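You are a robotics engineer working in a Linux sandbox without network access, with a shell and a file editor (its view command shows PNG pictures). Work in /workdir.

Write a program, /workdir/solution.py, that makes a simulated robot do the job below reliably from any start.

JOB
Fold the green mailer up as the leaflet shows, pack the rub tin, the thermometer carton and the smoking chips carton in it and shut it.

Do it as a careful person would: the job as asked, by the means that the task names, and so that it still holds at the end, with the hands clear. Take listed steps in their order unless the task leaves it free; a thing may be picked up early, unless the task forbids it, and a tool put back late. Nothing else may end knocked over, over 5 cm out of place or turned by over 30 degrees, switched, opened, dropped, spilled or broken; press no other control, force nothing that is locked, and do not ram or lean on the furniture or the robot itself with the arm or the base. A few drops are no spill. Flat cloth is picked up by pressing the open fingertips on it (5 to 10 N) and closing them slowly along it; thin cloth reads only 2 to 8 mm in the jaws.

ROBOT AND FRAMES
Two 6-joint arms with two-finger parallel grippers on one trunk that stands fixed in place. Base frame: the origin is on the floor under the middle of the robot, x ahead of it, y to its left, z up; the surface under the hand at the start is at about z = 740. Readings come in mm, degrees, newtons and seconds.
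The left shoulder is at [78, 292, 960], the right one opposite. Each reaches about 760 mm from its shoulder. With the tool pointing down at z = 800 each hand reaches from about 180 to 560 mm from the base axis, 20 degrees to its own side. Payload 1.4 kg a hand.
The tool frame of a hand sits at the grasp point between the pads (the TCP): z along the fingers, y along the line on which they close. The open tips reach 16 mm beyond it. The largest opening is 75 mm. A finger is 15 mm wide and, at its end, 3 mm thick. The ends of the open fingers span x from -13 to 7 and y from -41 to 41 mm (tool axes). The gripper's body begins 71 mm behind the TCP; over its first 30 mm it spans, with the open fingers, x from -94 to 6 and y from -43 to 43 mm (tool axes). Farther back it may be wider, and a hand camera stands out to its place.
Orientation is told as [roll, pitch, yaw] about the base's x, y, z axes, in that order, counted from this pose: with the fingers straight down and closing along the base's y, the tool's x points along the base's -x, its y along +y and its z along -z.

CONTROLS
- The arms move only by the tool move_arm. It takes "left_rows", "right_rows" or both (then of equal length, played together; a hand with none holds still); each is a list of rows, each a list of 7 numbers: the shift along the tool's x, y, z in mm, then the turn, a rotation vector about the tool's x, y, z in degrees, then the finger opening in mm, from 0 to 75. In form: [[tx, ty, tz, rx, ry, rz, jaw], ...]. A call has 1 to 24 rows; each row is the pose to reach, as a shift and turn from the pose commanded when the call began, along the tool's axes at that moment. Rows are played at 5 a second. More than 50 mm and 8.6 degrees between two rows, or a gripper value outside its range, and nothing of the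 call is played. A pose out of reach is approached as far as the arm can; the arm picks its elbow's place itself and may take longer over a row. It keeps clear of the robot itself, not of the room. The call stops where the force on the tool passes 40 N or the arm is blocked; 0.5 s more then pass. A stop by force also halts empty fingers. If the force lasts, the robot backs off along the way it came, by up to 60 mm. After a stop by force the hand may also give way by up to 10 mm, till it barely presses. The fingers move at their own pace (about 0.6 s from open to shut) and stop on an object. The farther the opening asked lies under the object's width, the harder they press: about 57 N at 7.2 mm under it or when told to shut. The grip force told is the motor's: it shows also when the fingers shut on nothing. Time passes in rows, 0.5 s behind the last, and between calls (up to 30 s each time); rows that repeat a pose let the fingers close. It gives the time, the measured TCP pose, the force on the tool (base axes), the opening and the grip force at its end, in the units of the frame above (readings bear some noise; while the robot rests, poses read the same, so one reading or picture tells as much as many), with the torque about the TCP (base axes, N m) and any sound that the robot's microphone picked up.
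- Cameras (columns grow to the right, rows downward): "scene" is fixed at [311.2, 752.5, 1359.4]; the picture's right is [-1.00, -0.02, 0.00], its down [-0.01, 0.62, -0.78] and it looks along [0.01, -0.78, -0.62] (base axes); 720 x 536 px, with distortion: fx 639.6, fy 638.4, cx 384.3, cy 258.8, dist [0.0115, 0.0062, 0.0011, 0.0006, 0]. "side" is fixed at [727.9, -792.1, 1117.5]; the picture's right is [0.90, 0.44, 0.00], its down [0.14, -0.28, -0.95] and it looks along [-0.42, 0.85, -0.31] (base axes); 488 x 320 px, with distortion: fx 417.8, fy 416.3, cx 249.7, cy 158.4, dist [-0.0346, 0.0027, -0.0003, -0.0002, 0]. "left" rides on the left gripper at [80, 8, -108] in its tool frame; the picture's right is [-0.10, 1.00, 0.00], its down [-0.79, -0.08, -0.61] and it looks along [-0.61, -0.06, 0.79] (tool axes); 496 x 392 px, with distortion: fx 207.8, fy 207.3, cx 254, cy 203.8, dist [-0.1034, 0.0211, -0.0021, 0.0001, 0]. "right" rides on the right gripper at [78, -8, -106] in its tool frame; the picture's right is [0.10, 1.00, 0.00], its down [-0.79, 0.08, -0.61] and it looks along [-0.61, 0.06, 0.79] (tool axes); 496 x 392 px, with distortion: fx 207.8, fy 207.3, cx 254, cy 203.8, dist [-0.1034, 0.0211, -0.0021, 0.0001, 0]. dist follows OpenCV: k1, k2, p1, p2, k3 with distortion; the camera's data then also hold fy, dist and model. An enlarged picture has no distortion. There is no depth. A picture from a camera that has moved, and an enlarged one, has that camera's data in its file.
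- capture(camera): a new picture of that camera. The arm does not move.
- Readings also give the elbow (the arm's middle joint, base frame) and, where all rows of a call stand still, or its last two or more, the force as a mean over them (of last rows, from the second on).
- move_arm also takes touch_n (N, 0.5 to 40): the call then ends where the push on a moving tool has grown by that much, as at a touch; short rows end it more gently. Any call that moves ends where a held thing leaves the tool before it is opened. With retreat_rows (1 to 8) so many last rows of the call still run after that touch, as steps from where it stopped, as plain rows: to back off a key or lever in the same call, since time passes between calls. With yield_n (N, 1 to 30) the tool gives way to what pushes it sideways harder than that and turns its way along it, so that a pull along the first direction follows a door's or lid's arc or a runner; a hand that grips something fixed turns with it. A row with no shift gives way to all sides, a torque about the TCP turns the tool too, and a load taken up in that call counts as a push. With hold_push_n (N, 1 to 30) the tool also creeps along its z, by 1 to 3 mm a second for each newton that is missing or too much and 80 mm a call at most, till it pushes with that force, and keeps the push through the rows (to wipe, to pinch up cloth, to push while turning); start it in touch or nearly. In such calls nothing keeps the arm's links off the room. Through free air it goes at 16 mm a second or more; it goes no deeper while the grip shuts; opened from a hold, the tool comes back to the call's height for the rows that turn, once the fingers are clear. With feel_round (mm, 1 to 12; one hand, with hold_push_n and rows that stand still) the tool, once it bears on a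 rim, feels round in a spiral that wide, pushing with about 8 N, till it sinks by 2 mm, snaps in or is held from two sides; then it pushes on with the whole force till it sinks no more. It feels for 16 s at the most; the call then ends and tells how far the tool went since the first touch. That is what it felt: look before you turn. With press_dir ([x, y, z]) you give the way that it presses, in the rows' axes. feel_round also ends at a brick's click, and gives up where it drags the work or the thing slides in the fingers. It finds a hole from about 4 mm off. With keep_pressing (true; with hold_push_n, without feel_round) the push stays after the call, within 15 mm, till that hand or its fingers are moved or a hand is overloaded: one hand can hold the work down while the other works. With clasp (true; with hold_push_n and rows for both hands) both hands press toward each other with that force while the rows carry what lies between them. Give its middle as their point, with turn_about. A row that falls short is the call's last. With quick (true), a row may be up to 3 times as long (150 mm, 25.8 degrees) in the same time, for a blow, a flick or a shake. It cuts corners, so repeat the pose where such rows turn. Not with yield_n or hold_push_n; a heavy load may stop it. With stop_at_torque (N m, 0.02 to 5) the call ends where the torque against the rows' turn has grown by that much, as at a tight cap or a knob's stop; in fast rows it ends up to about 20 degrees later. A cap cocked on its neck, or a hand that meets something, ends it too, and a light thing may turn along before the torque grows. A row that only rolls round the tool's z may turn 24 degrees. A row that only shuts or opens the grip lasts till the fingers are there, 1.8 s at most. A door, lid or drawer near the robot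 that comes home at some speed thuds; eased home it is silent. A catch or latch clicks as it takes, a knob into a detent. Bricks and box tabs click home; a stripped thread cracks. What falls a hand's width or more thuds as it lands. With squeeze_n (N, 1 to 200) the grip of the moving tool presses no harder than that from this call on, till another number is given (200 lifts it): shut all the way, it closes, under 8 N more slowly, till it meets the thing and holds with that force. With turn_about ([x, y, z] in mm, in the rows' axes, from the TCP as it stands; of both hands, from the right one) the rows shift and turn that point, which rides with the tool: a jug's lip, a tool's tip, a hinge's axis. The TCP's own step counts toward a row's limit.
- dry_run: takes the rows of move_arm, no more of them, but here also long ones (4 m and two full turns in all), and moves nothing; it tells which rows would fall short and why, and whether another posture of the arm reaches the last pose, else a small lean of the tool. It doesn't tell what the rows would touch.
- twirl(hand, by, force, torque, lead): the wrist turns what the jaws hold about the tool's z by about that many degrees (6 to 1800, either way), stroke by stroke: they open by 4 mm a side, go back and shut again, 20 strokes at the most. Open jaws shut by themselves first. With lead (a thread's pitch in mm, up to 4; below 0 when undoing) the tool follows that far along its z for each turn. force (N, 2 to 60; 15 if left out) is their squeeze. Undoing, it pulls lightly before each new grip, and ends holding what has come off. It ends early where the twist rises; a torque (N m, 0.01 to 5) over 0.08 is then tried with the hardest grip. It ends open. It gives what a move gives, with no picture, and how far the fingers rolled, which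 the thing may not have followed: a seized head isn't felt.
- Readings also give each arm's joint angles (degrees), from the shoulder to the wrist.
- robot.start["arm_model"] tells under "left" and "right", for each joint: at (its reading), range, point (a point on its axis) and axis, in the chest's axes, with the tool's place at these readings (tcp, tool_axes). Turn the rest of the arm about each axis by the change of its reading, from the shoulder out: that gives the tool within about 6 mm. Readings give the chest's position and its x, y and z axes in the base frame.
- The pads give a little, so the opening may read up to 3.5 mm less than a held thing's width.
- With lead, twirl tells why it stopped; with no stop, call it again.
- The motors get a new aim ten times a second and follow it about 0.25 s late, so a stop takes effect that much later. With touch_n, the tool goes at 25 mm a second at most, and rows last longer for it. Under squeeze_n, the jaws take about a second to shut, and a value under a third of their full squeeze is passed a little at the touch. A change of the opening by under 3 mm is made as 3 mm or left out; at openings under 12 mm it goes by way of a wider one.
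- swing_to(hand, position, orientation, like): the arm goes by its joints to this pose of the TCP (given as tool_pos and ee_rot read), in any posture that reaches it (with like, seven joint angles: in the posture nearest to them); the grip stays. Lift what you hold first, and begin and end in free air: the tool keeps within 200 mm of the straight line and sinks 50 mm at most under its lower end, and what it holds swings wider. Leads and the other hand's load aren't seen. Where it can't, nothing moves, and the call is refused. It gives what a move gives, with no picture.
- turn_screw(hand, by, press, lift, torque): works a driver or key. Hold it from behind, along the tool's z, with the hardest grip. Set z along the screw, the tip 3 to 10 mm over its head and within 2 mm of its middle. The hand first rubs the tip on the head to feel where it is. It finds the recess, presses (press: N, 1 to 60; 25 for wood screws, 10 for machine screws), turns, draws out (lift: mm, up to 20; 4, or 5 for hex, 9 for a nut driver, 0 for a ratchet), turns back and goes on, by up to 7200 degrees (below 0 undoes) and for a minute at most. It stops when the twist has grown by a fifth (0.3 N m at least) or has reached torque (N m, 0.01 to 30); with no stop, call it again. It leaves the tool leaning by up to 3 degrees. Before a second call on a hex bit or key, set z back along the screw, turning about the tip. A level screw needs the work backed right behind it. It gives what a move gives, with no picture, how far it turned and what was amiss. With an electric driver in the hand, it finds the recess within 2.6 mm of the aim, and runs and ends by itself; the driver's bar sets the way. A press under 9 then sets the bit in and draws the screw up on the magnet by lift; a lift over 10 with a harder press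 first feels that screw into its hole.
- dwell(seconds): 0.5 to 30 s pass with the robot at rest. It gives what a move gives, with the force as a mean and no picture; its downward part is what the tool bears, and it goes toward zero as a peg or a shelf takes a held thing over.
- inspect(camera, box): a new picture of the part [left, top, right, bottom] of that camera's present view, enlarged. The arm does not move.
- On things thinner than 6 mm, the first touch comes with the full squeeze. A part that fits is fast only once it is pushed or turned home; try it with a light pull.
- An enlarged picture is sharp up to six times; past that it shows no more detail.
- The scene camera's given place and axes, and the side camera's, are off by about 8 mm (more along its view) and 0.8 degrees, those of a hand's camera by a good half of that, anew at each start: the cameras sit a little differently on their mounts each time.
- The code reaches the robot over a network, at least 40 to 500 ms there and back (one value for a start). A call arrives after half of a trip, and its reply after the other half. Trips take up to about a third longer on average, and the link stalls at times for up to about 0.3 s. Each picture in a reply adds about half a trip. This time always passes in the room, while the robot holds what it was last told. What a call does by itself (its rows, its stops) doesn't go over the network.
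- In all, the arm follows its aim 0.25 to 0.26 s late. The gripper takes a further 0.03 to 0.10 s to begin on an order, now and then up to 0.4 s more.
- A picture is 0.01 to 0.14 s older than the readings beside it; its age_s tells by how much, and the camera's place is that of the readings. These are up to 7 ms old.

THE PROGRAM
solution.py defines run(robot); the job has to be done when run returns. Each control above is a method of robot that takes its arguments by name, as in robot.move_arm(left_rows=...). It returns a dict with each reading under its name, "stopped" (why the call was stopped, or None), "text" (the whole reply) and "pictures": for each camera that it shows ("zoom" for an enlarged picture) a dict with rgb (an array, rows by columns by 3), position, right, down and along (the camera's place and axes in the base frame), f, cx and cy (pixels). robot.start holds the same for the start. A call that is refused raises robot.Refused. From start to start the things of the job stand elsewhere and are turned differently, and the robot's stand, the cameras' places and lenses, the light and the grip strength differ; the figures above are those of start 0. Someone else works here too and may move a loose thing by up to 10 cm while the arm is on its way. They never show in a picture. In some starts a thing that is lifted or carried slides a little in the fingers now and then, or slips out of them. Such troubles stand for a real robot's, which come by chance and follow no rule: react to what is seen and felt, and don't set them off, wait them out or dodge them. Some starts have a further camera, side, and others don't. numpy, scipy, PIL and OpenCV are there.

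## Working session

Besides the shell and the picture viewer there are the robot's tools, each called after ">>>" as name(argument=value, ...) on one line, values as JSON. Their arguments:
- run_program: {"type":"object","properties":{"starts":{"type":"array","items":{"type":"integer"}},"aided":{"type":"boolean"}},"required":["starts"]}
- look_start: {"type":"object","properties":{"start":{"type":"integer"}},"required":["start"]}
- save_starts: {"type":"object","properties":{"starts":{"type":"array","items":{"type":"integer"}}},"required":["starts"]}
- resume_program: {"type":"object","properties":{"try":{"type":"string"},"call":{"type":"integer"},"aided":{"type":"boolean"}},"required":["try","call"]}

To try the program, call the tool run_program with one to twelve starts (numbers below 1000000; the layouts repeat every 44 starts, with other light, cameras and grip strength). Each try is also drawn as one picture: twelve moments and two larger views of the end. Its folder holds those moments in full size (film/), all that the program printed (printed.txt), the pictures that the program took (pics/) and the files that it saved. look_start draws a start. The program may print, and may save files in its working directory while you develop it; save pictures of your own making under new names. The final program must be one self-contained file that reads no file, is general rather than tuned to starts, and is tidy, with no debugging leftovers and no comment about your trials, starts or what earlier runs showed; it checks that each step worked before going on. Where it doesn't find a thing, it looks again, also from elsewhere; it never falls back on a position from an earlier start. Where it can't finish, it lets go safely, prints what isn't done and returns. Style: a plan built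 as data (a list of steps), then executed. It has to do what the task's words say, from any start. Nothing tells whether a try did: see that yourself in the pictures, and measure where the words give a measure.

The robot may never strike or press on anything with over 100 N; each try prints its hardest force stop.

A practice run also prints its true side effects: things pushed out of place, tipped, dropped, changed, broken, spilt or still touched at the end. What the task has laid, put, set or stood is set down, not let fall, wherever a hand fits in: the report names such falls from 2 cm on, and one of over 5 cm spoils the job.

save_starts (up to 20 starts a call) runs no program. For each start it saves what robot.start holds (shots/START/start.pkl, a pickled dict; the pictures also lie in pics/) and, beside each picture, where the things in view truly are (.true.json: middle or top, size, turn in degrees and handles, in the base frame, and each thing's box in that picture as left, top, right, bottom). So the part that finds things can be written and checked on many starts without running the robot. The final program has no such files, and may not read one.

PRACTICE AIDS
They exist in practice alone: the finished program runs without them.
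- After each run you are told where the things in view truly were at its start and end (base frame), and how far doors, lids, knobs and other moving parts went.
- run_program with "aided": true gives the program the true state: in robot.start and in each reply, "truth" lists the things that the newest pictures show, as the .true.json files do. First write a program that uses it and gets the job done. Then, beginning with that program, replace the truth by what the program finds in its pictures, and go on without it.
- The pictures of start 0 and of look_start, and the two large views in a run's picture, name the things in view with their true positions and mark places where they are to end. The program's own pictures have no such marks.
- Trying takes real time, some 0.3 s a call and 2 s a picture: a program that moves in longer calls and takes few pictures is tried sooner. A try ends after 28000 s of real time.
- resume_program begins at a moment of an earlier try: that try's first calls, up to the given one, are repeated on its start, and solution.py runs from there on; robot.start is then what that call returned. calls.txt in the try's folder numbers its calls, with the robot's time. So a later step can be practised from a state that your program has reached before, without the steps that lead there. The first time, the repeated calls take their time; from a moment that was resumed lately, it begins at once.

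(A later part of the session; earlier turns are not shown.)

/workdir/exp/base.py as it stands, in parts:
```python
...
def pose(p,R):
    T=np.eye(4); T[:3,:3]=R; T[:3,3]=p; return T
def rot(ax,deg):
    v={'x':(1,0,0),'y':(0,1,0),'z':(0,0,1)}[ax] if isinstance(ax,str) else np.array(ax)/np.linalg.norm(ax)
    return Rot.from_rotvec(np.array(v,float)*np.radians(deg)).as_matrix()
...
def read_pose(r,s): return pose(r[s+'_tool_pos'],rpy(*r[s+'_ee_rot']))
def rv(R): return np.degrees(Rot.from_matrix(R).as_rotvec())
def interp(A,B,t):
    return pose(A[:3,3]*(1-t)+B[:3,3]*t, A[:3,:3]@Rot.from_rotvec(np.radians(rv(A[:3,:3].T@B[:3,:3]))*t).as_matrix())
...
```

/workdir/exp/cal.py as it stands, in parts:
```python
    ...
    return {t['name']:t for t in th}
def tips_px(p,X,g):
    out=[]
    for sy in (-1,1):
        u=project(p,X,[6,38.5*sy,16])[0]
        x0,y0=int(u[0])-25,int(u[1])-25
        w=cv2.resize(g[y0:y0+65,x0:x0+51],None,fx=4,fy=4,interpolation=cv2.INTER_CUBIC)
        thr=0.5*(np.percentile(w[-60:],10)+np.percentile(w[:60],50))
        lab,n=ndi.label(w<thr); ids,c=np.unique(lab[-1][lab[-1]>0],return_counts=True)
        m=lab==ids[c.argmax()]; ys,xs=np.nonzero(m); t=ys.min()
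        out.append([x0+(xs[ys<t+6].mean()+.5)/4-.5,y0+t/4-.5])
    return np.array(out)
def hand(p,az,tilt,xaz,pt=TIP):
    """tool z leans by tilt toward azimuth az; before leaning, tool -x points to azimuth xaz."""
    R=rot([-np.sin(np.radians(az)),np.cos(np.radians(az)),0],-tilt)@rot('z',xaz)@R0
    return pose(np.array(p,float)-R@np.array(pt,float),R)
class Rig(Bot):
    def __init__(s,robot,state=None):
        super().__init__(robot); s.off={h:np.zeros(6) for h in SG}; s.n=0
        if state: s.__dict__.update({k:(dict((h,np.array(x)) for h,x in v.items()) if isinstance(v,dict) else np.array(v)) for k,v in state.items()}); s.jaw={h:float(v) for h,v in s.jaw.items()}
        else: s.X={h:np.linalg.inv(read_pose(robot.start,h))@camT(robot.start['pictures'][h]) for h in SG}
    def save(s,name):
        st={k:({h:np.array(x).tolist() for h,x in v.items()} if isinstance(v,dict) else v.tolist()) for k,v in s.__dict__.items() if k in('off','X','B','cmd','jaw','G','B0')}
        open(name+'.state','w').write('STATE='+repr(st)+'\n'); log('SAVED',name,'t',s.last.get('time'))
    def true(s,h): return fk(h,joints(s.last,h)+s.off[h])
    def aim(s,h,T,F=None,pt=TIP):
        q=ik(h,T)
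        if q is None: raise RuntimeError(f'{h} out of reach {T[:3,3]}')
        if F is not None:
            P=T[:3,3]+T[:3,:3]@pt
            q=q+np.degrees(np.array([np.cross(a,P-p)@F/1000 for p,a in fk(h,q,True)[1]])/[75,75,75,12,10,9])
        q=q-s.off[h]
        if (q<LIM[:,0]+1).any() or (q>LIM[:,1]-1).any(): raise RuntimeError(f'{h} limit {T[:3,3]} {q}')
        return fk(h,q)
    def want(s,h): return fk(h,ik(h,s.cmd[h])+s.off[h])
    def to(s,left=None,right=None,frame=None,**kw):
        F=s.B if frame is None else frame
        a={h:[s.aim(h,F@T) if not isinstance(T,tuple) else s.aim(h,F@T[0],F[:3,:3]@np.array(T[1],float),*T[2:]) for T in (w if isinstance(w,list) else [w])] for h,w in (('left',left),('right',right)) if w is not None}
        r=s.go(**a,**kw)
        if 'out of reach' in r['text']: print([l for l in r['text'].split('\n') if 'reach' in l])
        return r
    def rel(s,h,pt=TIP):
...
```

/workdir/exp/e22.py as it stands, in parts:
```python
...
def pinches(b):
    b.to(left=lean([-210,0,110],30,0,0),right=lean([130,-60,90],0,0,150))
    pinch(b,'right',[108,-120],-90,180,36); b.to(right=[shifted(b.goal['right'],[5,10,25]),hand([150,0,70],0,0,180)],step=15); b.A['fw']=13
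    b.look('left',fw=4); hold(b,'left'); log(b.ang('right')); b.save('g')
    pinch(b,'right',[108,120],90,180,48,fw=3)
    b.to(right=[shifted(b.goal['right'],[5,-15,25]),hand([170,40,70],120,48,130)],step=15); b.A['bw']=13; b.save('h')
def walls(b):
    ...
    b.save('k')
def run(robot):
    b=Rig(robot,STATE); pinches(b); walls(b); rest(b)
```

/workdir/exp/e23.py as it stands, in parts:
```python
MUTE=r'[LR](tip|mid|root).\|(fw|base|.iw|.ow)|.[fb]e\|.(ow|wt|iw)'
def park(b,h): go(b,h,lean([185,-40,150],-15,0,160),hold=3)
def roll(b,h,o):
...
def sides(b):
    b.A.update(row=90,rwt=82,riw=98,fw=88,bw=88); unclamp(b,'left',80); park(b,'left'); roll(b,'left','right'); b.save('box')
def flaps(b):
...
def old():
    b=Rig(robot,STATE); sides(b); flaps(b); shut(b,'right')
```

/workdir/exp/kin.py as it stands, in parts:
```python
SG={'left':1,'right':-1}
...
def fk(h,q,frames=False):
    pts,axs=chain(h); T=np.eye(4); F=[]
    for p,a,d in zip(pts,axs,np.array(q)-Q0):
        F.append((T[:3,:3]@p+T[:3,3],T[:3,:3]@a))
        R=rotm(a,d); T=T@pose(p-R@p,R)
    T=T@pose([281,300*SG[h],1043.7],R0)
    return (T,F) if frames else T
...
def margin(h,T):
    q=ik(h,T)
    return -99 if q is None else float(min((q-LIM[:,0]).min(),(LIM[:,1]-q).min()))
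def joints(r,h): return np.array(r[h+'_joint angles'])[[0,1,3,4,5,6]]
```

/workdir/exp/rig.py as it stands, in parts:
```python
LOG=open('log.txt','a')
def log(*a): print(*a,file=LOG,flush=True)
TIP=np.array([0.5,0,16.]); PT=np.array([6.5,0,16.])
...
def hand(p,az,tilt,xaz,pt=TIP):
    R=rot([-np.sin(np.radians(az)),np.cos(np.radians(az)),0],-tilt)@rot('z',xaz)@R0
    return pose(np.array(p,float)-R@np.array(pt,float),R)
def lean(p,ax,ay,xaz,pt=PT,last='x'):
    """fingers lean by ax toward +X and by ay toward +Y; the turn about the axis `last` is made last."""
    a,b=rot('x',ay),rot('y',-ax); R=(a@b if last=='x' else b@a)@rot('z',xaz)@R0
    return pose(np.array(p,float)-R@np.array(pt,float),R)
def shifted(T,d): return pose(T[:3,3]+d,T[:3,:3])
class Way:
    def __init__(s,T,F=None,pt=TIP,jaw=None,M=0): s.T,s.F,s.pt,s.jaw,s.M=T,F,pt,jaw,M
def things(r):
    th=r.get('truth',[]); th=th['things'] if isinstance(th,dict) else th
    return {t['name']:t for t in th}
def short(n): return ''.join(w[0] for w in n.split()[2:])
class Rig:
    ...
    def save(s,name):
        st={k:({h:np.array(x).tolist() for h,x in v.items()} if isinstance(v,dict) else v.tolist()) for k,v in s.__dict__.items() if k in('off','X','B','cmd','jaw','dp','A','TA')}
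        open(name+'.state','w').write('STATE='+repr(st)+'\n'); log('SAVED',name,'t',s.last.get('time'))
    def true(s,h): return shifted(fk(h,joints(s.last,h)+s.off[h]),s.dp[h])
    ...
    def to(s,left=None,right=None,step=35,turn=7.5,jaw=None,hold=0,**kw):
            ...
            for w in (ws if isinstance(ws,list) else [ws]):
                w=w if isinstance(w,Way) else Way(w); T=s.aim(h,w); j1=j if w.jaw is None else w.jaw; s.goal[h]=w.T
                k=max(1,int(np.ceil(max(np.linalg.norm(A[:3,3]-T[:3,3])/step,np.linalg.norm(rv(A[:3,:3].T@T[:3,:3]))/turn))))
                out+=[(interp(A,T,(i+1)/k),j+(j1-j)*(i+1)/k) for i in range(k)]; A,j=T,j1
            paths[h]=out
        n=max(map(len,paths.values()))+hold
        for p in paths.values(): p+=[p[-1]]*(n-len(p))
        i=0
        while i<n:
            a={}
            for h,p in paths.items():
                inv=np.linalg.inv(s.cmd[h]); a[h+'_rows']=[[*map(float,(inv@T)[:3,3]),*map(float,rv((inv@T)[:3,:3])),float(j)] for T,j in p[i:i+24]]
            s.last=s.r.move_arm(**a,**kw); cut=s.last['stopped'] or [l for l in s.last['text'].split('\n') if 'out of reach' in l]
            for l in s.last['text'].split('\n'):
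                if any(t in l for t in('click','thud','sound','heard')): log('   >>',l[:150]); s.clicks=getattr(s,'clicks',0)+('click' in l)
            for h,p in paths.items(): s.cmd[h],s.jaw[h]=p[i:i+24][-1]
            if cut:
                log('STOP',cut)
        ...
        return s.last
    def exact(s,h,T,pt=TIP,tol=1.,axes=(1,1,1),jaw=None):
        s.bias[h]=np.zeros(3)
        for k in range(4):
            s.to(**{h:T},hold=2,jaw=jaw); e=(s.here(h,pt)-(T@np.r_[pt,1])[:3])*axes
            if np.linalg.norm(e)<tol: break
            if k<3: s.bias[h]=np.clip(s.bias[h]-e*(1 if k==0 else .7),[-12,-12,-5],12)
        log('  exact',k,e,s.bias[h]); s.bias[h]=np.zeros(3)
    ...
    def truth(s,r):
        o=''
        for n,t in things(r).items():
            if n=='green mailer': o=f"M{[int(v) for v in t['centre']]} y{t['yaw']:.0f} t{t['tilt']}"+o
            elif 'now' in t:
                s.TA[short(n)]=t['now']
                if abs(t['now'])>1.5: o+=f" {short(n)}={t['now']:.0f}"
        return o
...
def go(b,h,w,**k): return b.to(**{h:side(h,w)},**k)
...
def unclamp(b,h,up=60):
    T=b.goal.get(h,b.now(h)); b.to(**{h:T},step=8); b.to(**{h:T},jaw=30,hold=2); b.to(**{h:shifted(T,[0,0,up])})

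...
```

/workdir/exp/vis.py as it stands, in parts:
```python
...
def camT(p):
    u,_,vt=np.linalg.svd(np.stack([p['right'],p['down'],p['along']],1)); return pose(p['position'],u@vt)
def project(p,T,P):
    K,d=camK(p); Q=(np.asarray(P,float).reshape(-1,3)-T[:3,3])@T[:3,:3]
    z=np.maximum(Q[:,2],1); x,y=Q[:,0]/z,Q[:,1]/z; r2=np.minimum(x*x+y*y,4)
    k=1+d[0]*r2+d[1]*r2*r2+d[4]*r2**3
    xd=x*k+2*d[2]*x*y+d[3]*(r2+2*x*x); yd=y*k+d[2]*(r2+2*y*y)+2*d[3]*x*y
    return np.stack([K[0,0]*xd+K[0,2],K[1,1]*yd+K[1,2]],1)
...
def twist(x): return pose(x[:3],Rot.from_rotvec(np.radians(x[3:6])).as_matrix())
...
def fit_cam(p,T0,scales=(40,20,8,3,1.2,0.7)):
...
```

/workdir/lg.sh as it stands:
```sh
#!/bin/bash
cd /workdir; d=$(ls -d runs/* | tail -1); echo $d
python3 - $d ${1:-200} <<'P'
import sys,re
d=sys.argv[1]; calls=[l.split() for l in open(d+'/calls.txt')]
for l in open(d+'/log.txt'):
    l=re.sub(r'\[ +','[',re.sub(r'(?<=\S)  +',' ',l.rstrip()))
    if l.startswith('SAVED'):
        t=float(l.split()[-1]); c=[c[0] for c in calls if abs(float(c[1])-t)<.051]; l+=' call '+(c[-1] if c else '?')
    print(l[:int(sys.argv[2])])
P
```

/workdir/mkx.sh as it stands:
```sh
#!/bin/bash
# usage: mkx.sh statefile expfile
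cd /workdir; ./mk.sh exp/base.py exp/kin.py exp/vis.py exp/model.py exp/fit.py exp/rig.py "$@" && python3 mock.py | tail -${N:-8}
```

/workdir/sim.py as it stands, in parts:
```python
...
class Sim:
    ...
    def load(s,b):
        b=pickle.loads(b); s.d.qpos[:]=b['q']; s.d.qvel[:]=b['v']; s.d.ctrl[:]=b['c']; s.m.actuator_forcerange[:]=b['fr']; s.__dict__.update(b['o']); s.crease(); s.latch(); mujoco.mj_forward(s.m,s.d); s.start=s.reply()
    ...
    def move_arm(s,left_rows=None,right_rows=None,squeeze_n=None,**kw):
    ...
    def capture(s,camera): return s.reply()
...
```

View /workdir/runs/035_start16/film.png

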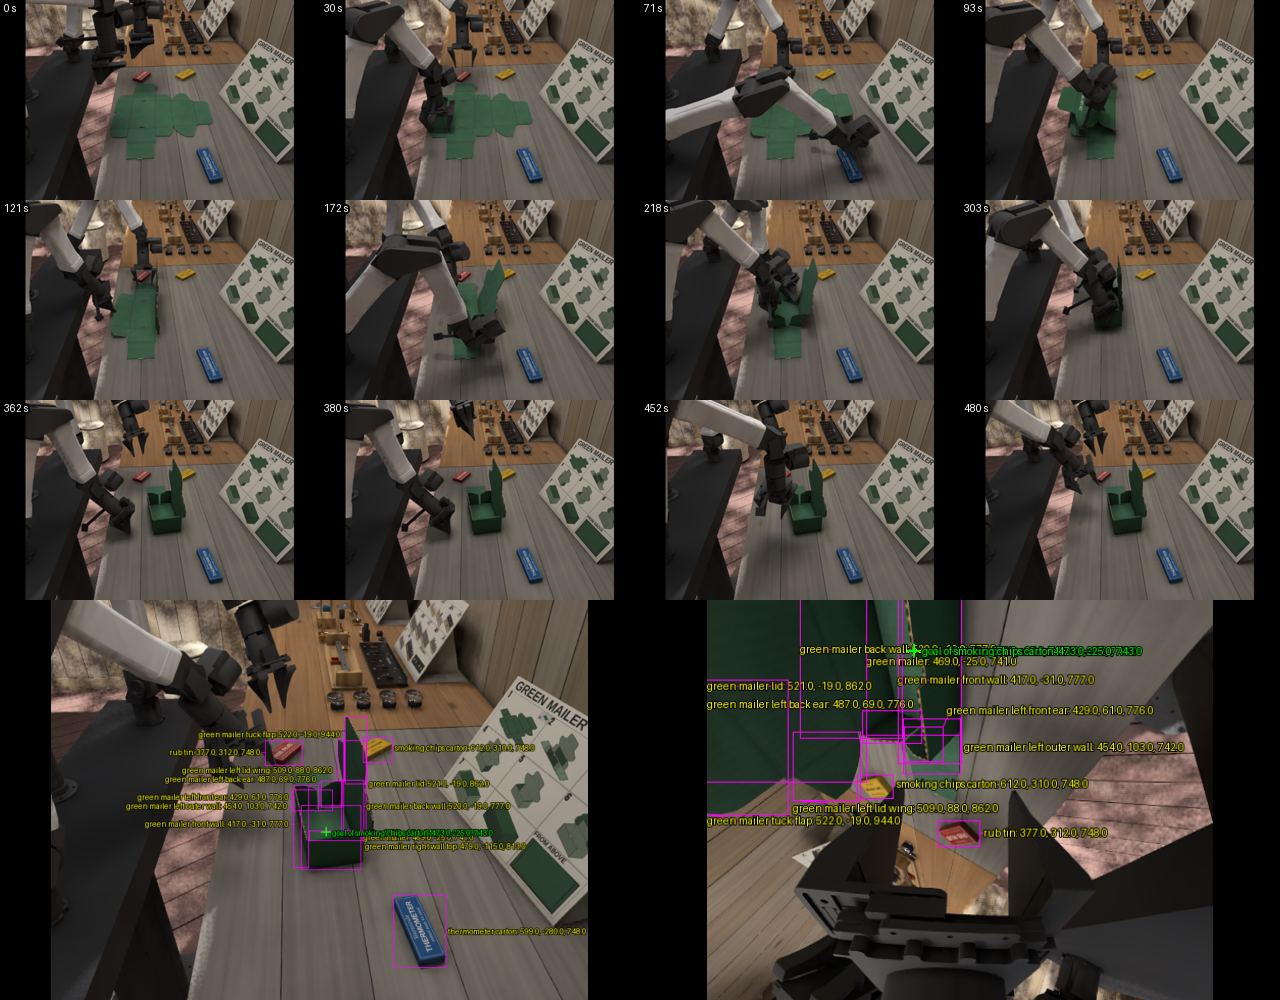

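```bash
cd /workdir && tail -22 runs/034_start16/log.txt | cut -c1-200; echo; sed -n '172,216p' runs/035_start16/calls.txt | cut -c1-220; ls runs/035_start16
```

```text
2 r 187,-2,82 e -2,-2,-1 F 2,4,0 w0 M[404, 6, 742] y-87 t0 lbe=88 riw=8 lfe=87 rwt=9 bw=88 row=32 fw=88
4 r 84,-2,127 e -5,-2,1 F 1,0,0 w40 M[404, 6, 742] y-87 t0 lbe=88 riw=6 lfe=87 rwt=7 row=88 rfe=89 bw=88
5 r 50,-2,113 e -4,-2,3 F 1,0,2 w72 M[404, 7, 742] y-87 t0 lbe=88 riw=14 rwt=35 lfe=87 row=90 rfe=90 rbe=90
6 r 42,-4,76 e 1,-4,-2 F 1,-1,2 w61 M[404, 7, 742] y-87 t0 lbe=88 rwt=80 riw=12 lfe=87 rfe=90 row=90 rbe=90
M[404, 7, 742] y-87 t0 lbe=88 rwt=80 riw=12 lfe=87 rfe=90 row=90 rbe=90
7 r 45,-3,50 e 1,-3,-4 F 4,-3,3 w49 M[404, 7, 742] y-87 t0 lbe=88 riw=25 rwt=98 rfe=89 row=89 lfe=87 rbe=89 fw=88
8 r 57,-3,31 e 1,-3,-3 F 0,0,3 w37 M[404, 7, 742] y-87 t0 lbe=88 riw=51 rfe=89 row=89 rwt=98 lfe=87 rbe=89 fw=88
STOP stopped in row 4 (right hand): the held thing left the tool; the commanded pose is now the measured one
9 r 69,-4,24 e -2,-4,0 F 0,1,0 w25 M[406, 7, 742] y-88 t1 lbe=89 rfe=89 riw=81 row=89 rwt=86 rbe=89 lfe=88 fw=87
M[405, 7, 742] y-88 t1 lbe=89 rfe=89 riw=81 row=89 rwt=86 rbe=89 lfe=88 fw=87
STOP stopped in row 5 (right hand): the held thing left the tool; the commanded pose is now the measured one
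10 r 78,-3,23 e -8,-3,4 F 0,0,-1 w14 M[405, 10, 742] y-88 t0 lbe=89 rfe=90 riw=100 row=90 rwt=80 rbe=90 lfe=88 fw=87
SAVED rolled t 285.4
   >> heard: click
r 86,1,27 e -6,-2,3 F 2,-2,3 w11 M[405, 10, 742] y-87 t0 lbe=89 rfe=90 row=90 riw=100 rwt=81 rbe=90 lfe=88 bw=88
0 8 r 88,1,24 e -4,-2,1 F 4,-3,10 w12 M[405, 10, 742] y-87 t0 lbe=89 rfe=90 row=90 riw=100 rwt=81 rbe=90 lfe=88 bw=88
0 16 r 88,-5,10 e -4,-9,-14 F 1,1,10 w11 M[404, 10, 741] y-88 t0 lbe=90 rfe=90 row=90 riw=98 lfe=88 rbe=90 rwt=82 bw=88
6 16 r 92,-4,9 e 0,-7,-14 F -4,0,12 w11 M[404, 10, 741] y-88 t0 lbe=89 rfe=90 row=90 riw=98 lfe=88 rbe=90 rwt=82 bw=88
6 24 r 94,-7,7 e 2,-10,-16 F -5,1,19 w11 M[404, 10, 742] y-88 t0 lbe=89 rfe=90 row=90 riw=98 lfe=88 rbe=90 rwt=82 bw=88
0 0 r 89,-3,18 e -3,-7,-5 F 2,-2,0 w10 M[404, 7, 745] y-88 t2 lbe=90 rfe=90 row=90 riw=99 lfe=89 rbe=90 low=2 rwt=82 bw=88
M[407, 7, 742] y-86 t0 lbe=87 lfe=88 bw=88 fw=88 rwt=82 | M[407, 7, 742] y-86 t0 lbe=87 lfe=88 bw=88 fw=88 rwt=82
SAVED sider t 310.1

172 271.9 s move_arm
173 272.0 s capture
174 275.2 s move_arm
175 275.3 s capture
176 276.7 s move_arm
177 276.8 s capture
178 278.2 s move_arm
179 278.3 s capture
180 278.4 s capture
181 279.9 s move_arm
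182 280.0 s capture
183 281.4 s move_arm
184 281.5 s capture
185 283.5 s move_arm
186 283.5 s capture
187 283.6 s capture
188 285.4 s move_arm
189 285.5 s capture
190 286.9 s move_arm
191 287.0 s capture
192 289.2 s move_arm
193 289.3 s capture
194 291.5 s move_arm
195 291.6 s capture
196 294.2 s move_arm
197 294.3 s capture
198 296.5 s move_arm
199 296.6 s capture
200 302.5 s move_arm
201 303.7 s move_arm
202 303.8 s capture
203 305.0 s move_arm
204 305.8 s move_arm
205 307.0 s move_arm
206 310.1 s move_arm
207 313.1 s move_arm
208 314.5 s move_arm
209 315.7 s move_arm
210 319.1 s move_arm
211 319.1 s capture
212 322.0 s move_arm
213 323.4 s move_arm
214 327.1 s move_arm
215 330.3 s move_arm
216 330.4 s capture
box.state
calls.txt
film
film.png
log.txt
pics
printed.txt
solution.py
wl.state
wr.state
```

```bash
cd /workdir
python3 - <<'P'
s=open('/workdir/exp/rig.py').read()
a=s.index("        i=0\n        while i<n:"); b=s.index("    def exact(")
new='''        while paths:
            a={}
            for h,p in paths.items():
                inv=np.linalg.inv(s.cmd[h]); a[h+'_rows']=[[*map(float,(inv@T)[:3,3]),*map(float,rv((inv@T)[:3,:3])),float(j)] for T,j in p[:24]]
            s.last=s.r.move_arm(**a,**kw); cut=s.last['stopped'] or ' '.join(l for l in s.last['text'].split('\\n') if 'out of reach' in l)
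            for l in s.last['text'].split('\\n'):
                if any(t in l for t in('click','thud','sound','heard')): log('   >>',l[:150]); s.clicks=getattr(s,'clicks',0)+('click' in l)
            for h,p in paths.items(): s.cmd[h],s.jaw[h]=p[:24][-1]
            if not cut: paths={h:p[24:] for h,p in paths.items() if p[24:]}; continue
            log('STOP',cut[:170]); old=dict(s.cmd); s.cmd={h:read_pose(s.last,h) for h in SG}
            if 'left the tool' not in cut: open('stops.txt','a').write(s.last['text']+'\\n\\n'); raise RuntimeError(cut)
            n=len(next(iter(paths.values()))); i=min(n-1,int(cut.split('row ')[1].split()[0]))
            paths={h:paths[h][i:] if h in paths else [(old[h],s.jaw[h])]*(n-i) for h in SG}
            k=max(steps(s.cmd[h],p[0][0],15,7) for h,p in paths.items())
            paths={h:[(interp(s.cmd[h],p[0][0],j/k),p[0][1]) for j in range(1,k)]+p for h,p in paths.items()}
        return s.last
    def settle(s,h):
        M=read_pose(s.last,h); E=np.linalg.inv(s.cmd[h])@M; log('  settle',h,E[:3,3],rv(E[:3,:3]))
        if np.linalg.norm(E[:3,3])>4 or np.linalg.norm(rv(E[:3,:3]))>1.5: s.cmd[h]=M
'''
s=s[:a]+new+s[b:]
s=s.replace("class Way:","def steps(A,T,step,turn): return max(1,int(np.ceil(max(np.linalg.norm(A[:3,3]-T[:3,3])/step,np.linalg.norm(rv(A[:3,:3].T@T[:3,:3]))/turn))))\nclass Way:")
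open('/workdir/exp/rig.py','w').write(s)
s=open('/workdir/exp/e23.py').read()
s=s.replace("def park(b,h): go(b,h,lean([185,-40,150],-15,0,160),hold=3)","def park(b,h): go(b,h,lean([185,-40,150],-15,0,160),hold=4); b.settle(h)")
s=s.replace("b.A.update(row=90,rwt=82,riw=98,fw=88,bw=88); unclamp(b,'left',80)","b.cmd={h:read_pose(b.last,h) for h in SG}; b.A.update(row=90,rwt=82,riw=98,fw=88,bw=88); unclamp(b,'left',80)")
open('/workdir/exp/e23.py','w').write(s)
P
./mkx.sh runs/034_start16/sider.state exp/e23.py
```

```text
mock ok
```

>>> resume_program(try="034_start16", call=206, aided=true)

```text
start 16: the program crashed; ended at 329 s after 9 calls; force stops 0; side effects: gift mailer right side is still touched; gift mailer right inner is still touched; gift mailer front is still touched; picture: runs/036_start16/film.png
truly, at the start (base frame, mm): green mailer middle [384.0, 6.0, 741.0], turned -92.0 degrees; rub tin middle [377.0, 312.0, 748.0], turned 58.0 degrees; green mailer inside top [388.0, 6.0, 743.0], turned -92.0 degrees; thermometer carton middle [599.0, -280.0, 748.0], turned 98.0 degrees; smoking chips carton middle [612.0, 310.0, 748.0], turned -140.0 degrees; green mailer left wall top middle [391.0, 174.0, 741.0], turned to -0.0 degrees (shut 90.0, open 0.0); green mailer left outer wall middle [389.0, 135.0, 741.0], turned to -0.0 degrees (shut 90.0, open 0.0); green mailer left inner wall middle [393.0, 212.0, 741.0], turned to -0.0 degrees (shut 90.0, open 0.0); green mailer left front ear middle [303.0, 123.0, 741.0], turned to -0.0 degrees (shut 90.0, open 0.0); green mailer right front ear middle [294.0, -103.0, 741.0], turned to -0.0 degrees (shut 90.0, open 0.0); green mailer left back ear middle [474.0, 116.0, 741.0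], turned to 0.0 degrees (shut 90.0, open 0.0); green mailer front wall middle [297.0, 10.0, 741.0], turned to 0.0 degrees (shut 90.0, open 0.0); green mailer right outer wall middle [379.0, -122.0, 741.0], turned to -0.0 degrees (shut 90.0, open 0.0); green mailer right wall top middle [377.0, -161.0, 741.0], turned to -0.0 degrees (shut 90.0, open 0.0); green mailer back wall middle [471.0, 3.0, 741.0], turned to -0.0 degrees (shut 90.0, open 0.0); green mailer right inner wall middle [376.0, -199.0, 741.0], turned to -0.0 degrees (shut 90.0, open 0.0)
truly, at the end (base frame, mm): green mailer middle [400.0, 11.0, 742.0], turned -87.0 degrees; rub tin middle [377.0, 312.0, 748.0], turned 58.0 degrees; thermometer carton middle [599.0, -280.0, 748.0], turned 98.0 degrees; smoking chips carton middle [612.0, 310.0, 748.0], turned -140.0 degrees; green mailer right front ear middle [376.0, -81.0, 776.0], turned to 89.5 degrees (shut 90.0, open 0.0); green mailer right wall top middle [405.0, -80.0, 813.0], turned to 82.0 degrees (shut 90.0, open 0.0); green mailer right inner wall middle [405.0, -76.0, 779.0], turned to 98.4 degrees (shut 90.0, open 0.0); green mailer right outer wall middle [405.0, -83.0, 777.0], turned to 89.7 degrees (shut 90.0, open 0.0); green mailer front wall middle [347.0, 7.0, 777.0], turned to 88.3 degrees (shut 90.0, open 0.0); green mailer right lid wing middle [460.0, -94.0, 862.0], turned to 0.5 degrees (shut 90.0, open 0.0); green mailer left lid wing middle [447.0, 121.0, 862.0], turned to -0.0 degrees (shut 90.0, open 0.0); green mailer back wall middle [452.0, 14.0, 778.0], turned to 88.7 degrees (shut 90.0, open 0.0); green mailer lid middle [454.0, 14.0, 863.0], turned to 0.3 degrees (shut 90.0, open 0.0); green mailer left front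 ear middle [365.0, 100.0, 777.0], turned to 87.5 degrees (shut 90.0, open 0.0); green mailer left back ear middle [424.0, 104.0, 777.0], turned to 84.6 degrees (shut 90.0, open 0.0); green mailer left wall top middle [390.0, 178.0, 742.0], turned to -0.1 degrees (shut 90.0, open 0.0)
truly, parts that move: green mailer left wall top turns from 90 (shut) to 0 (open) degrees: -0 at the start, -0.1 to -0 on the way, -0.1 at the end; green mailer left outer wall turns from 90 (shut) to 0 (open) degrees: -0 at the start, -0 to 0.6 on the way, 0.6 at the end; green mailer left inner wall turns from 90 (shut) to 0 (open) degrees: -0 at the start, -0 to 0.3 on the way, 0.3 at the end; green mailer left front ear turns from 90 (shut) to 0 (open) degrees: -0 at the start, -0 to 87.7 on the way, 87.5 at the end; green mailer right front ear turns from 90 (shut) to 0 (open) degrees: -0 at the start, -0 to 89.5 on the way, 89.5 at the end; green mailer left back ear turns from 90 (shut) to 0 (open) degrees: 0 at the start, 0 to 87.4 on the way, 84.6 at the end; green mailer front wall turns from 90 (shut) to 0 (open) degrees: 0 at the start, 0 to 88.3 on the way, 88.3 at the end; green mailer right outer wall turns from 90 (shut) to 0 (open) degrees: -0 at the start, -0 to 89.7 on the way, 89.7 at the end
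Traceback (most recent call last):
  File "solution.py", line 528, in run
    if "low" not in b.A: sides(b)
                         ~~~~~^^^
  File "solution.py", line 522, in sides
    b.cmd={h:read_pose(b.last,h) for h in SG}; b.A.update(row=90,rwt=82,riw=98,fw=88,bw=88); unclamp(b,'left',80); park(b,'left'); roll(b,'left','right'); b.save('box')
                                                                                                                                   ~~~~^^^^^^^^^^^^^^^^^^
  File "solution.py", line 516, in roll
    b.look(o,fw=3,bw=3,l=3); wallclamp(b,o); log('clamp',b.rel(o),b.ang(o)); under(b,h,o); t0=.3
                             ~~~~~~~~~^^^^^
  File "solution.py", line 476, in wallclamp
    go(b,h,H(70),jaw=45); go(b,h,H(),hold=1); go(b,h,H(),jaw=0,squeeze_n=15,hold=3); go(b,h,H(0,P),step=6,hold=1); b.at=-20
                                                                                     ~~^^^^^^^^^^^^^^^^^^^^^^^^^^
  File "solution.py", line 438, in go
    def go(b,h,w,**k): return b.to(**{h:side(h,w)},**k)
                              ~~~~^^^^^^^^^^^^^^^^^^^^^
  File "solution.py", line 322, in to
    if 'left the tool' not in cut: open('stops.txt','a').write(s.last['text']+'\n\n'); raise RuntimeError(cut)
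                                                                                       ^^^^^^^^^^^^^^^^^^^^^^^
RuntimeError: right hand out of reach, approached as far as the arm can: row 18 (row 18: the arm would meet the robot's body; short by 4.0 mm and 1.0 degrees)
```

```bash
cd /workdir && ./lg.sh 230; cat runs/036_start16/stops.txt | cut -c1-260 | head -40
```

```text
runs/036_start16
  settle left [0.4 -0.4 -1.1] [-0.6 0.4 -0.1]
  look ('right',) 195 520 dB [7.4 3.2] 3.0 fw=88~3 bw=88~1 l=0~2 [-1.3 -0.6 0.2] | M[407, 6, 741] y-86 t0 rwt=82 row=90 riw=98 lfe=88 lbe=85
STOP right hand out of reach, approached as far as the arm can: row 18 (row 18: the arm would meet the robot's body; short by 4.0 mm and 1.0 degrees)
time: 329.4
left_tool_pos: [360.8, 191.0, 904.7]
left_ee_rot: [-6.7, -11.6, -68.4]
left_wrist_force: [-1.4, -0.1, -0.4]
left_ft_torque: [0.01, -0.03, 0.03]
left_width: 30.2
left_gripper_force: 0.1
left_joint angles: [19.0, 16.3, 0.0, 102.2, 59.1, 76.8, -49.8]
left_elbow: [149.0, 268.9, 1213.0]
right_tool_pos: [378.6, -85.7, 790.0]
right_ee_rot: [1.2, -48.8, 1.6]
right_wrist_force: [1.2, 0.7, 18.4]
right_ft_torque: [-0.11, 0.48, -0.07]
right_width: 9.0
right_gripper_force: 28.0
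right_joint angles: [43.1, 23.1, 0.0, 138.9, -23.2, 118.9, 29.9]
right_elbow: [149.9, -215.9, 1203.0]
right hand out of reach, approached as far as the arm can: row 18 (row 18: the arm would meet the robot's body; short by 4.0 mm and 1.0 degrees)
right joints allow a turn about the tool's z of: [90.0, -120.0]
chest position: [-0.2, 0.1, 959.9]
chest axes: [[1.0, 0.0, 0.0002], [0.0, 1.0, -0.0001], [-0.0002, 0.0001, 1.0]]
```

```bash
cd /workdir && cat util.py topview.py | head -60; python3 - <<'P'
import json,glob
for s in range(44):
    T={}
    for f in glob.glob(f'/workdir/shots/{s}/pics/*.true.json')+glob.glob(f'/workdir/shots/{s}/*.true.json'):
        j=json.load(open(f)); j=j['things'] if isinstance(j,dict) else j
        for t in j: T[t['name']]=t
    o=f'{s}:'
    for n in('green mailer','thermometer carton','smoking chips carton','rub tin'):
        t=T.get(n); o+=f" {n[0]}({t['centre'][0]:.0f},{t['centre'][1]:.0f},{t['yaw']:.0f})" if t else f' {n[0]}?'
    print(o)
P
```

```text
import json, numpy as np, cv2, pickle, glob
from PIL import Image
def loadpic(path):
    path=path.replace('.png','').replace('.json','')
    d=json.load(open(path+'.json'))
    for k in ('position','right','down','along','dist'):
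        if k in d: d[k]=np.array(d[k],float)
    d['rgb']=np.array(Image.open(path+'.png').convert('RGB'))
    return d
def camK(p):
    return np.array([[p['f'],0,p['cx']],[0,p.get('fy',p['f']),p['cy']],[0,0,1.]]), np.array(p.get('dist',np.zeros(5)),float)
def camT(p):
    R=np.stack([p['right'],p['down'],p['along']],1); u,_,vt=np.linalg.svd(R)
    T=np.eye(4); T[:3,:3]=u@vt; T[:3,3]=p['position']; return T
def proj(p,P,T=None):
    T=camT(p) if T is None else T
    K,d=camK(p); Q=(np.asarray(P,float).reshape(-1,3)-T[:3,3])@T[:3,:3]
    x,y=Q[:,0]/Q[:,2],Q[:,1]/Q[:,2]; r2=x*x+y*y
    k=1+d[0]*r2+d[1]*r2*r2+d[4]*r2**3
    xd=x*k+2*d[2]*x*y+d[3]*(r2+2*x*x); yd=y*k+d[2]*(r2+2*y*y)+2*d[3]*x*y
    return np.stack([K[0,0]*xd+K[0,2],K[1,1]*yd+K[1,2]],1)
def truth(s):
    th={}
    for f in glob.glob(f'shots/{s}/pics/*.true.json'):
        for t in json.load(open(f))['things']: th[t['name']]=t
    return th
import numpy as np,cv2,pickle,json,sys,glob
exec(open('exp/base.py').read()); exec(open('exp/vis.py').read())
def top(s,res=3.0):
    st=pickle.load(open(f'shots/{s}/start.pkl','rb'))
    xs=np.arange(950,50,-res); ys=np.arange(560,-560,-res); Y,X=np.meshgrid(ys,xs); P=np.stack([X,Y,np.full_like(X,740)],-1).reshape(-1,3)
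    out=np.zeros(X.shape+(3,),np.uint8)
    for c in ('side','left','right','scene'):
        if c not in st['pictures'] or (c!='scene' and c!='side'): continue
        p=st['pictures'][c]; T=camT(p); uv=project(p,T,P).astype(np.float32).reshape(X.shape+(2,)); H,W=p['rgb'].shape[:2]
        im=cv2.remap(p['rgb'],uv[...,0],uv[...,1],cv2.INTER_LINEAR); ok=(uv[...,0]>0)&(uv[...,0]<W-1)&(uv[...,1]>0)&(uv[...,1]<H-1)
        im=np.clip(im*(110/np.median(p['rgb'])),0,255).astype(np.uint8); out[ok]=im[ok]
    px=lambda q: np.int32(np.stack([(560-q[:,1])/res,(950-q[:,0])/res],1))
    th={}
    for f in glob.glob(f'shots/{s}/pics/*.true.json'):
        for t in json.load(open(f))['things']: th[t['name']]=t
    m=th['green mailer']; R=rot('z',m['yaw'])[:2,:2]
    cv2.polylines(out,[px(OUT@R.T+m['centre'][:2])],True,(0,255,0),1)
    cv2.polylines(out,[px(OUT@rot('z',-90)[:2,:2].T+[370,0])],True,(255,0,255),1)
    for n,t in th.items():
        if 'mailer' in n: continue
        a,b=t['size'][:2]; cv2.polylines(out,[px(np.array([[a,b],[-a,b],[-a,-b],[a,-b]])/2@rot('z',t['yaw'])[:2,:2].T+t['centre'][:2])],True,(255,255,0),1)
    cv2.putText(out,str(s),(3,18),0,.7,(255,255,255),2)
    return out[...,::-1]
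if __name__=='__main__':
    for k in range(3):
        ims=[top(s) for s in range(16*k,16*k+16)]
        cv2.imwrite(f'v/top{k}.png',np.vstack([np.hstack(ims[4*i:4*i+4]) for i in range(4 if k<2 else 3)]))
0: g(237,-20,-95) t(254,-349,124) s(482,179,145) r(345,331,16)
1: g(424,-62,-173) t(346,-357,-34) s(398,368,-2) r(533,311,-34)
2: g(379,-186,-87) t(522,-478,-112) s(507,61,-121) r(635,91,36)
3: g(305,-57,-110) t(449,-352,-106) s(393,271,-56) r(243,347,46)
4: g(239,-24,-92) t(484,-279,84) s(312,316,-81) r(479,224,147)
5: g(408,-20,-106) t(567,-343,-48) s(638,296,67) r(326,375,74)
6: g(299,-128,-100) t(543,-355,59) s(447,323,-173) r(225,258,180)
7: g(278,-39,-107) t(441,-298,-89) s(493,213,136) r(231,351,131)
8: g(340,16,-67) t(501,-294,119) s(465,289,-63) r(262,367,133)
9: g(403,-127,-66) t(482,-491,115) s(588,225,-146) r(395,237,178)
10: g(321,66,-118) t(447,-229,-98) s(542,378,-64) r(374,375,-114)
11: g(235,30,-94) t(414,-285,56) s(439,199,132) r(406,345,-54)
12: g(333,211,-126) t(495,-204,-110) s(253,457,98) r(553,440,155)
13: g(292,-29,-78) t(293,-405,-121) s(458,258,150) r(323,328,46)
14: g(256,-102,-100) t(451,-384,-122) s(460,131,-167) r(301,252,-54)
15: g(332,-63,-109) t(498,-313,33) s(538,327,76) r(568,188,33)
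16: g(384,6,-92) t(599,-280,98) s(612,310,-140) r(377,312,58)
17: g(414,46,-68) t(446,-291,160) s(634,373,-158) r(495,419,-116)
18: g(239,58,-84) t(470,-213,42) s(456,298,151) r(320,382,100)
19: g(453,9,-97) t(571,-244,132) s(648,390,-37) r(361,364,-55)
20: g(420,-9,91) t(340,-394,-120) s(392,338,57) r(220,265,-161)
21: g(467,43,-144) t(528,-385,-49) s(547,363,16) r(479,256,-142)
22: g(248,-113,-98) t(338,-496,59) s(401,115,87) r(295,186,-101)
23: g(471,-160,88) t(344,-421,145) s(377,250,-25) r(510,183,-180)
24: g(549,-114,69) t(534,-365,-149) s(516,309,35) r(469,206,4)
25: g(225,-120,-91) t(318,-462,138) s(458,130,105) r(297,227,-149)
26: g(360,74,-95) t(400,-317,82) s(541,381,38) r(304,475,-178)
27: g(400,2,-159) t(260,-434,19) s(393,253,-48) r(242,212,71)
28: g(431,-2,-108) t(608,-301,2) s(489,343,128) r(330,348,-103)
29: g(479,-1,-139) t(437,-363,-20) s(571,257,162) r(391,256,47)
30: g(414,30,-35) t(369,-343,-15) s(432,364,115) r(310,347,-94)
31: g(276,-13,-113) t(375,-365,55) s(459,306,128) r(302,360,153)
32: g(485,-22,-145) t(559,-474,129) s(484,209,44) r(300,120,48)
33: g(307,28,-63) t(453,-475,173) s(508,296,130) r(325,252,-161)
34: g(307,73,-72) t(393,-285,113) s(391,424,-154) r(503,293,50)
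35: g(547,-136,109) t(445,-385,-22) s(404,158,112) r(639,146,28)
36: g(415,-57,-122) t(544,-376,-19) s(384,296,98) r(372,167,9)
37: g(407,-64,-104) t(591,-482,105) s(602,124,122) r(506,282,101)
38: g(402,-108,-91) t(522,-451,39) s(603,112,31) r(432,202,-108)
39: g(298,-99,-70) t(269,-343,-88) s(348,167,-97) r(203,327,-116)
40: g(295,-52,-71) t(339,-403,-13) s(562,216,-128) r(358,272,148)
41: g(397,-29,-113) t(469,-393,137) s(480,288,80) r(361,362,136)
42: g(370,84,-69) t(439,-332,-8) s(560,301,44) r(405,456,137)
43: g(275,15,-118) t(379,-288,-85) s(442,333,3) r(223,328,130)
```

```bash
cd /workdir && python3 - <<'P'
s=open('/workdir/exp/rig.py').read()
s+='''
def tips_px(p,X,g):
    out=[]
    for sy in (-1,1):
        u=project(p,X,[6,38.5*sy,16])[0]
        x0,y0=int(u[0])-25,int(u[1])-25
        w=cv2.resize(g[y0:y0+65,x0:x0+51],None,fx=4,fy=4,interpolation=cv2.INTER_CUBIC)
        thr=0.5*(np.percentile(w[-60:],10)+np.percentile(w[:60],50))
        lab,n=ndi.label(w<thr); ids,c=np.unique(lab[-1][lab[-1]>0],return_counts=True)
        m=lab==ids[c.argmax()]; ys,xs=np.nonzero(m); t=ys.min()
        out.append([x0+(xs[ys<t+6].mean()+.5)/4-.5,y0+t/4-.5])
    return np.array(out)
def fresh(robot):
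    r=robot.start; return dict(B=np.eye(4),off={h:np.zeros(6) for h in SG},cmd={h:read_pose(r,h) for h in SG},jaw={h:75. for h in SG},X={h:np.linalg.inv(read_pose(r,h))@camT(r['pictures'][h]) for h in SG})
def calibrate(s,B0):
    s.B=np.eye(4); views=[]; c=B0[:3,3]; gs={h:[] for h in SG}
    for k,(dx,dy,z,tilt,daz,dr) in enumerate([(20,130,170,15,0,0),(0,100,110,30,-45,-30),(10,90,100,25,45,40),(-10,120,70,10,0,0)]):
        a={}
        for h,sg in SG.items():
            p=np.array([c[0]+dx,c[1]+sg*dy,740+z]); az=np.degrees(np.arctan2(p[1]-300*sg,p[0]-60))
            for extra in range(0,40,3):
                T=hand(p,az+daz*sg*(1-extra/60),tilt+extra,az+dr*sg)
                if margin(h,T)>6: break
            a[h]=T
        s.to(**a,hold=3,step=45,turn=8,jaw=75)
        for h in SG:
            p=s.r.capture(camera=h)['pictures'][h]; q=joints(s.last,h)
            T,n,info=fit_cam(p,np.linalg.inv(B0)@fk(h,q+[0,-2,1,-2,0,0])@s.X[h]); gs[h].append(p['rgb'].astype(np.float32).max(2))
            if n>300: views.append((h,q,T))
    tp={h:tips_px(p,s.X[h],np.max(gs[h],0)) for h in SG}
    def res(x):
        B=B0@twist([x[0],x[1],0,0,0,x[2]]); R=[]
        for i,h in enumerate(SG):
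            o=x[3+12*i:9+12*i]; m=x[9+12*i:15+12*i]; X=s.X[h]@twist(m)
            R+=[*((o-[0,-2,1,-2,0,0])/[.5,1,1.5,1.5,1,2]),*(m[:3]/4),*(m[3:]/.45)]
            R+=list(((project(p,X,[[6.3,-39.1,16],[6.3,39.1,16]])-tp[h])/.4).ravel())
            for hh,q,T in views:
                if hh==h:
                    E=np.linalg.inv(fk(h,q+o))@B@T@np.linalg.inv(X); R+=[*(E[:3,3]/.9),*(rv(E[:3,:3])/.3)]
        return np.array(R)
    f=least_squares(res,np.zeros(27),loss='soft_l1'); x=f.x
    s.B=B0@twist([x[0],x[1],0,0,0,x[2]])
    for i,h in enumerate(SG): s.off[h]=x[3+12*i:9+12*i]; s.X[h]=s.X[h]@twist(x[9+12*i:15+12*i])
    log('cal',len(views),x,'rms',round(np.std(f.fun),2),round(np.abs(f.fun).max(),1))
def truthB(r):
    m=things(r)['green mailer']; return pose([*m['centre'][:2],740],rot('z',m['yaw']))
'''
s=s.replace("o+=f\" {short(n)}={t['now']:.0f}\"","o+=f\" {short(n)}={t['now']:.{DIG}f}\"").replace("LOG=open","DIG=0\nLOG=open")
open('/workdir/exp/rig.py','w').write(s)
s=open('/workdir/exp/e22.py').read()
s=s[:s.index('def run')]+'''DIG=1
def run(robot):
    b=Rig(robot,fresh(robot)); calibrate(b,truthB(robot.start)); b.save('a')
    try: pinches(b); walls(b)
    except RuntimeError as e: log('ERR',e)
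'''
open('/workdir/exp/e24.py','w').write(s)
P
echo > empty.state; ./mk.sh exp/base.py exp/kin.py exp/vis.py exp/model.py exp/fit.py exp/rig.py exp/e24.py; python3 -c "import ast;ast.parse(open('/workdir/solution.py').read())"
```

```text
(no output)
```

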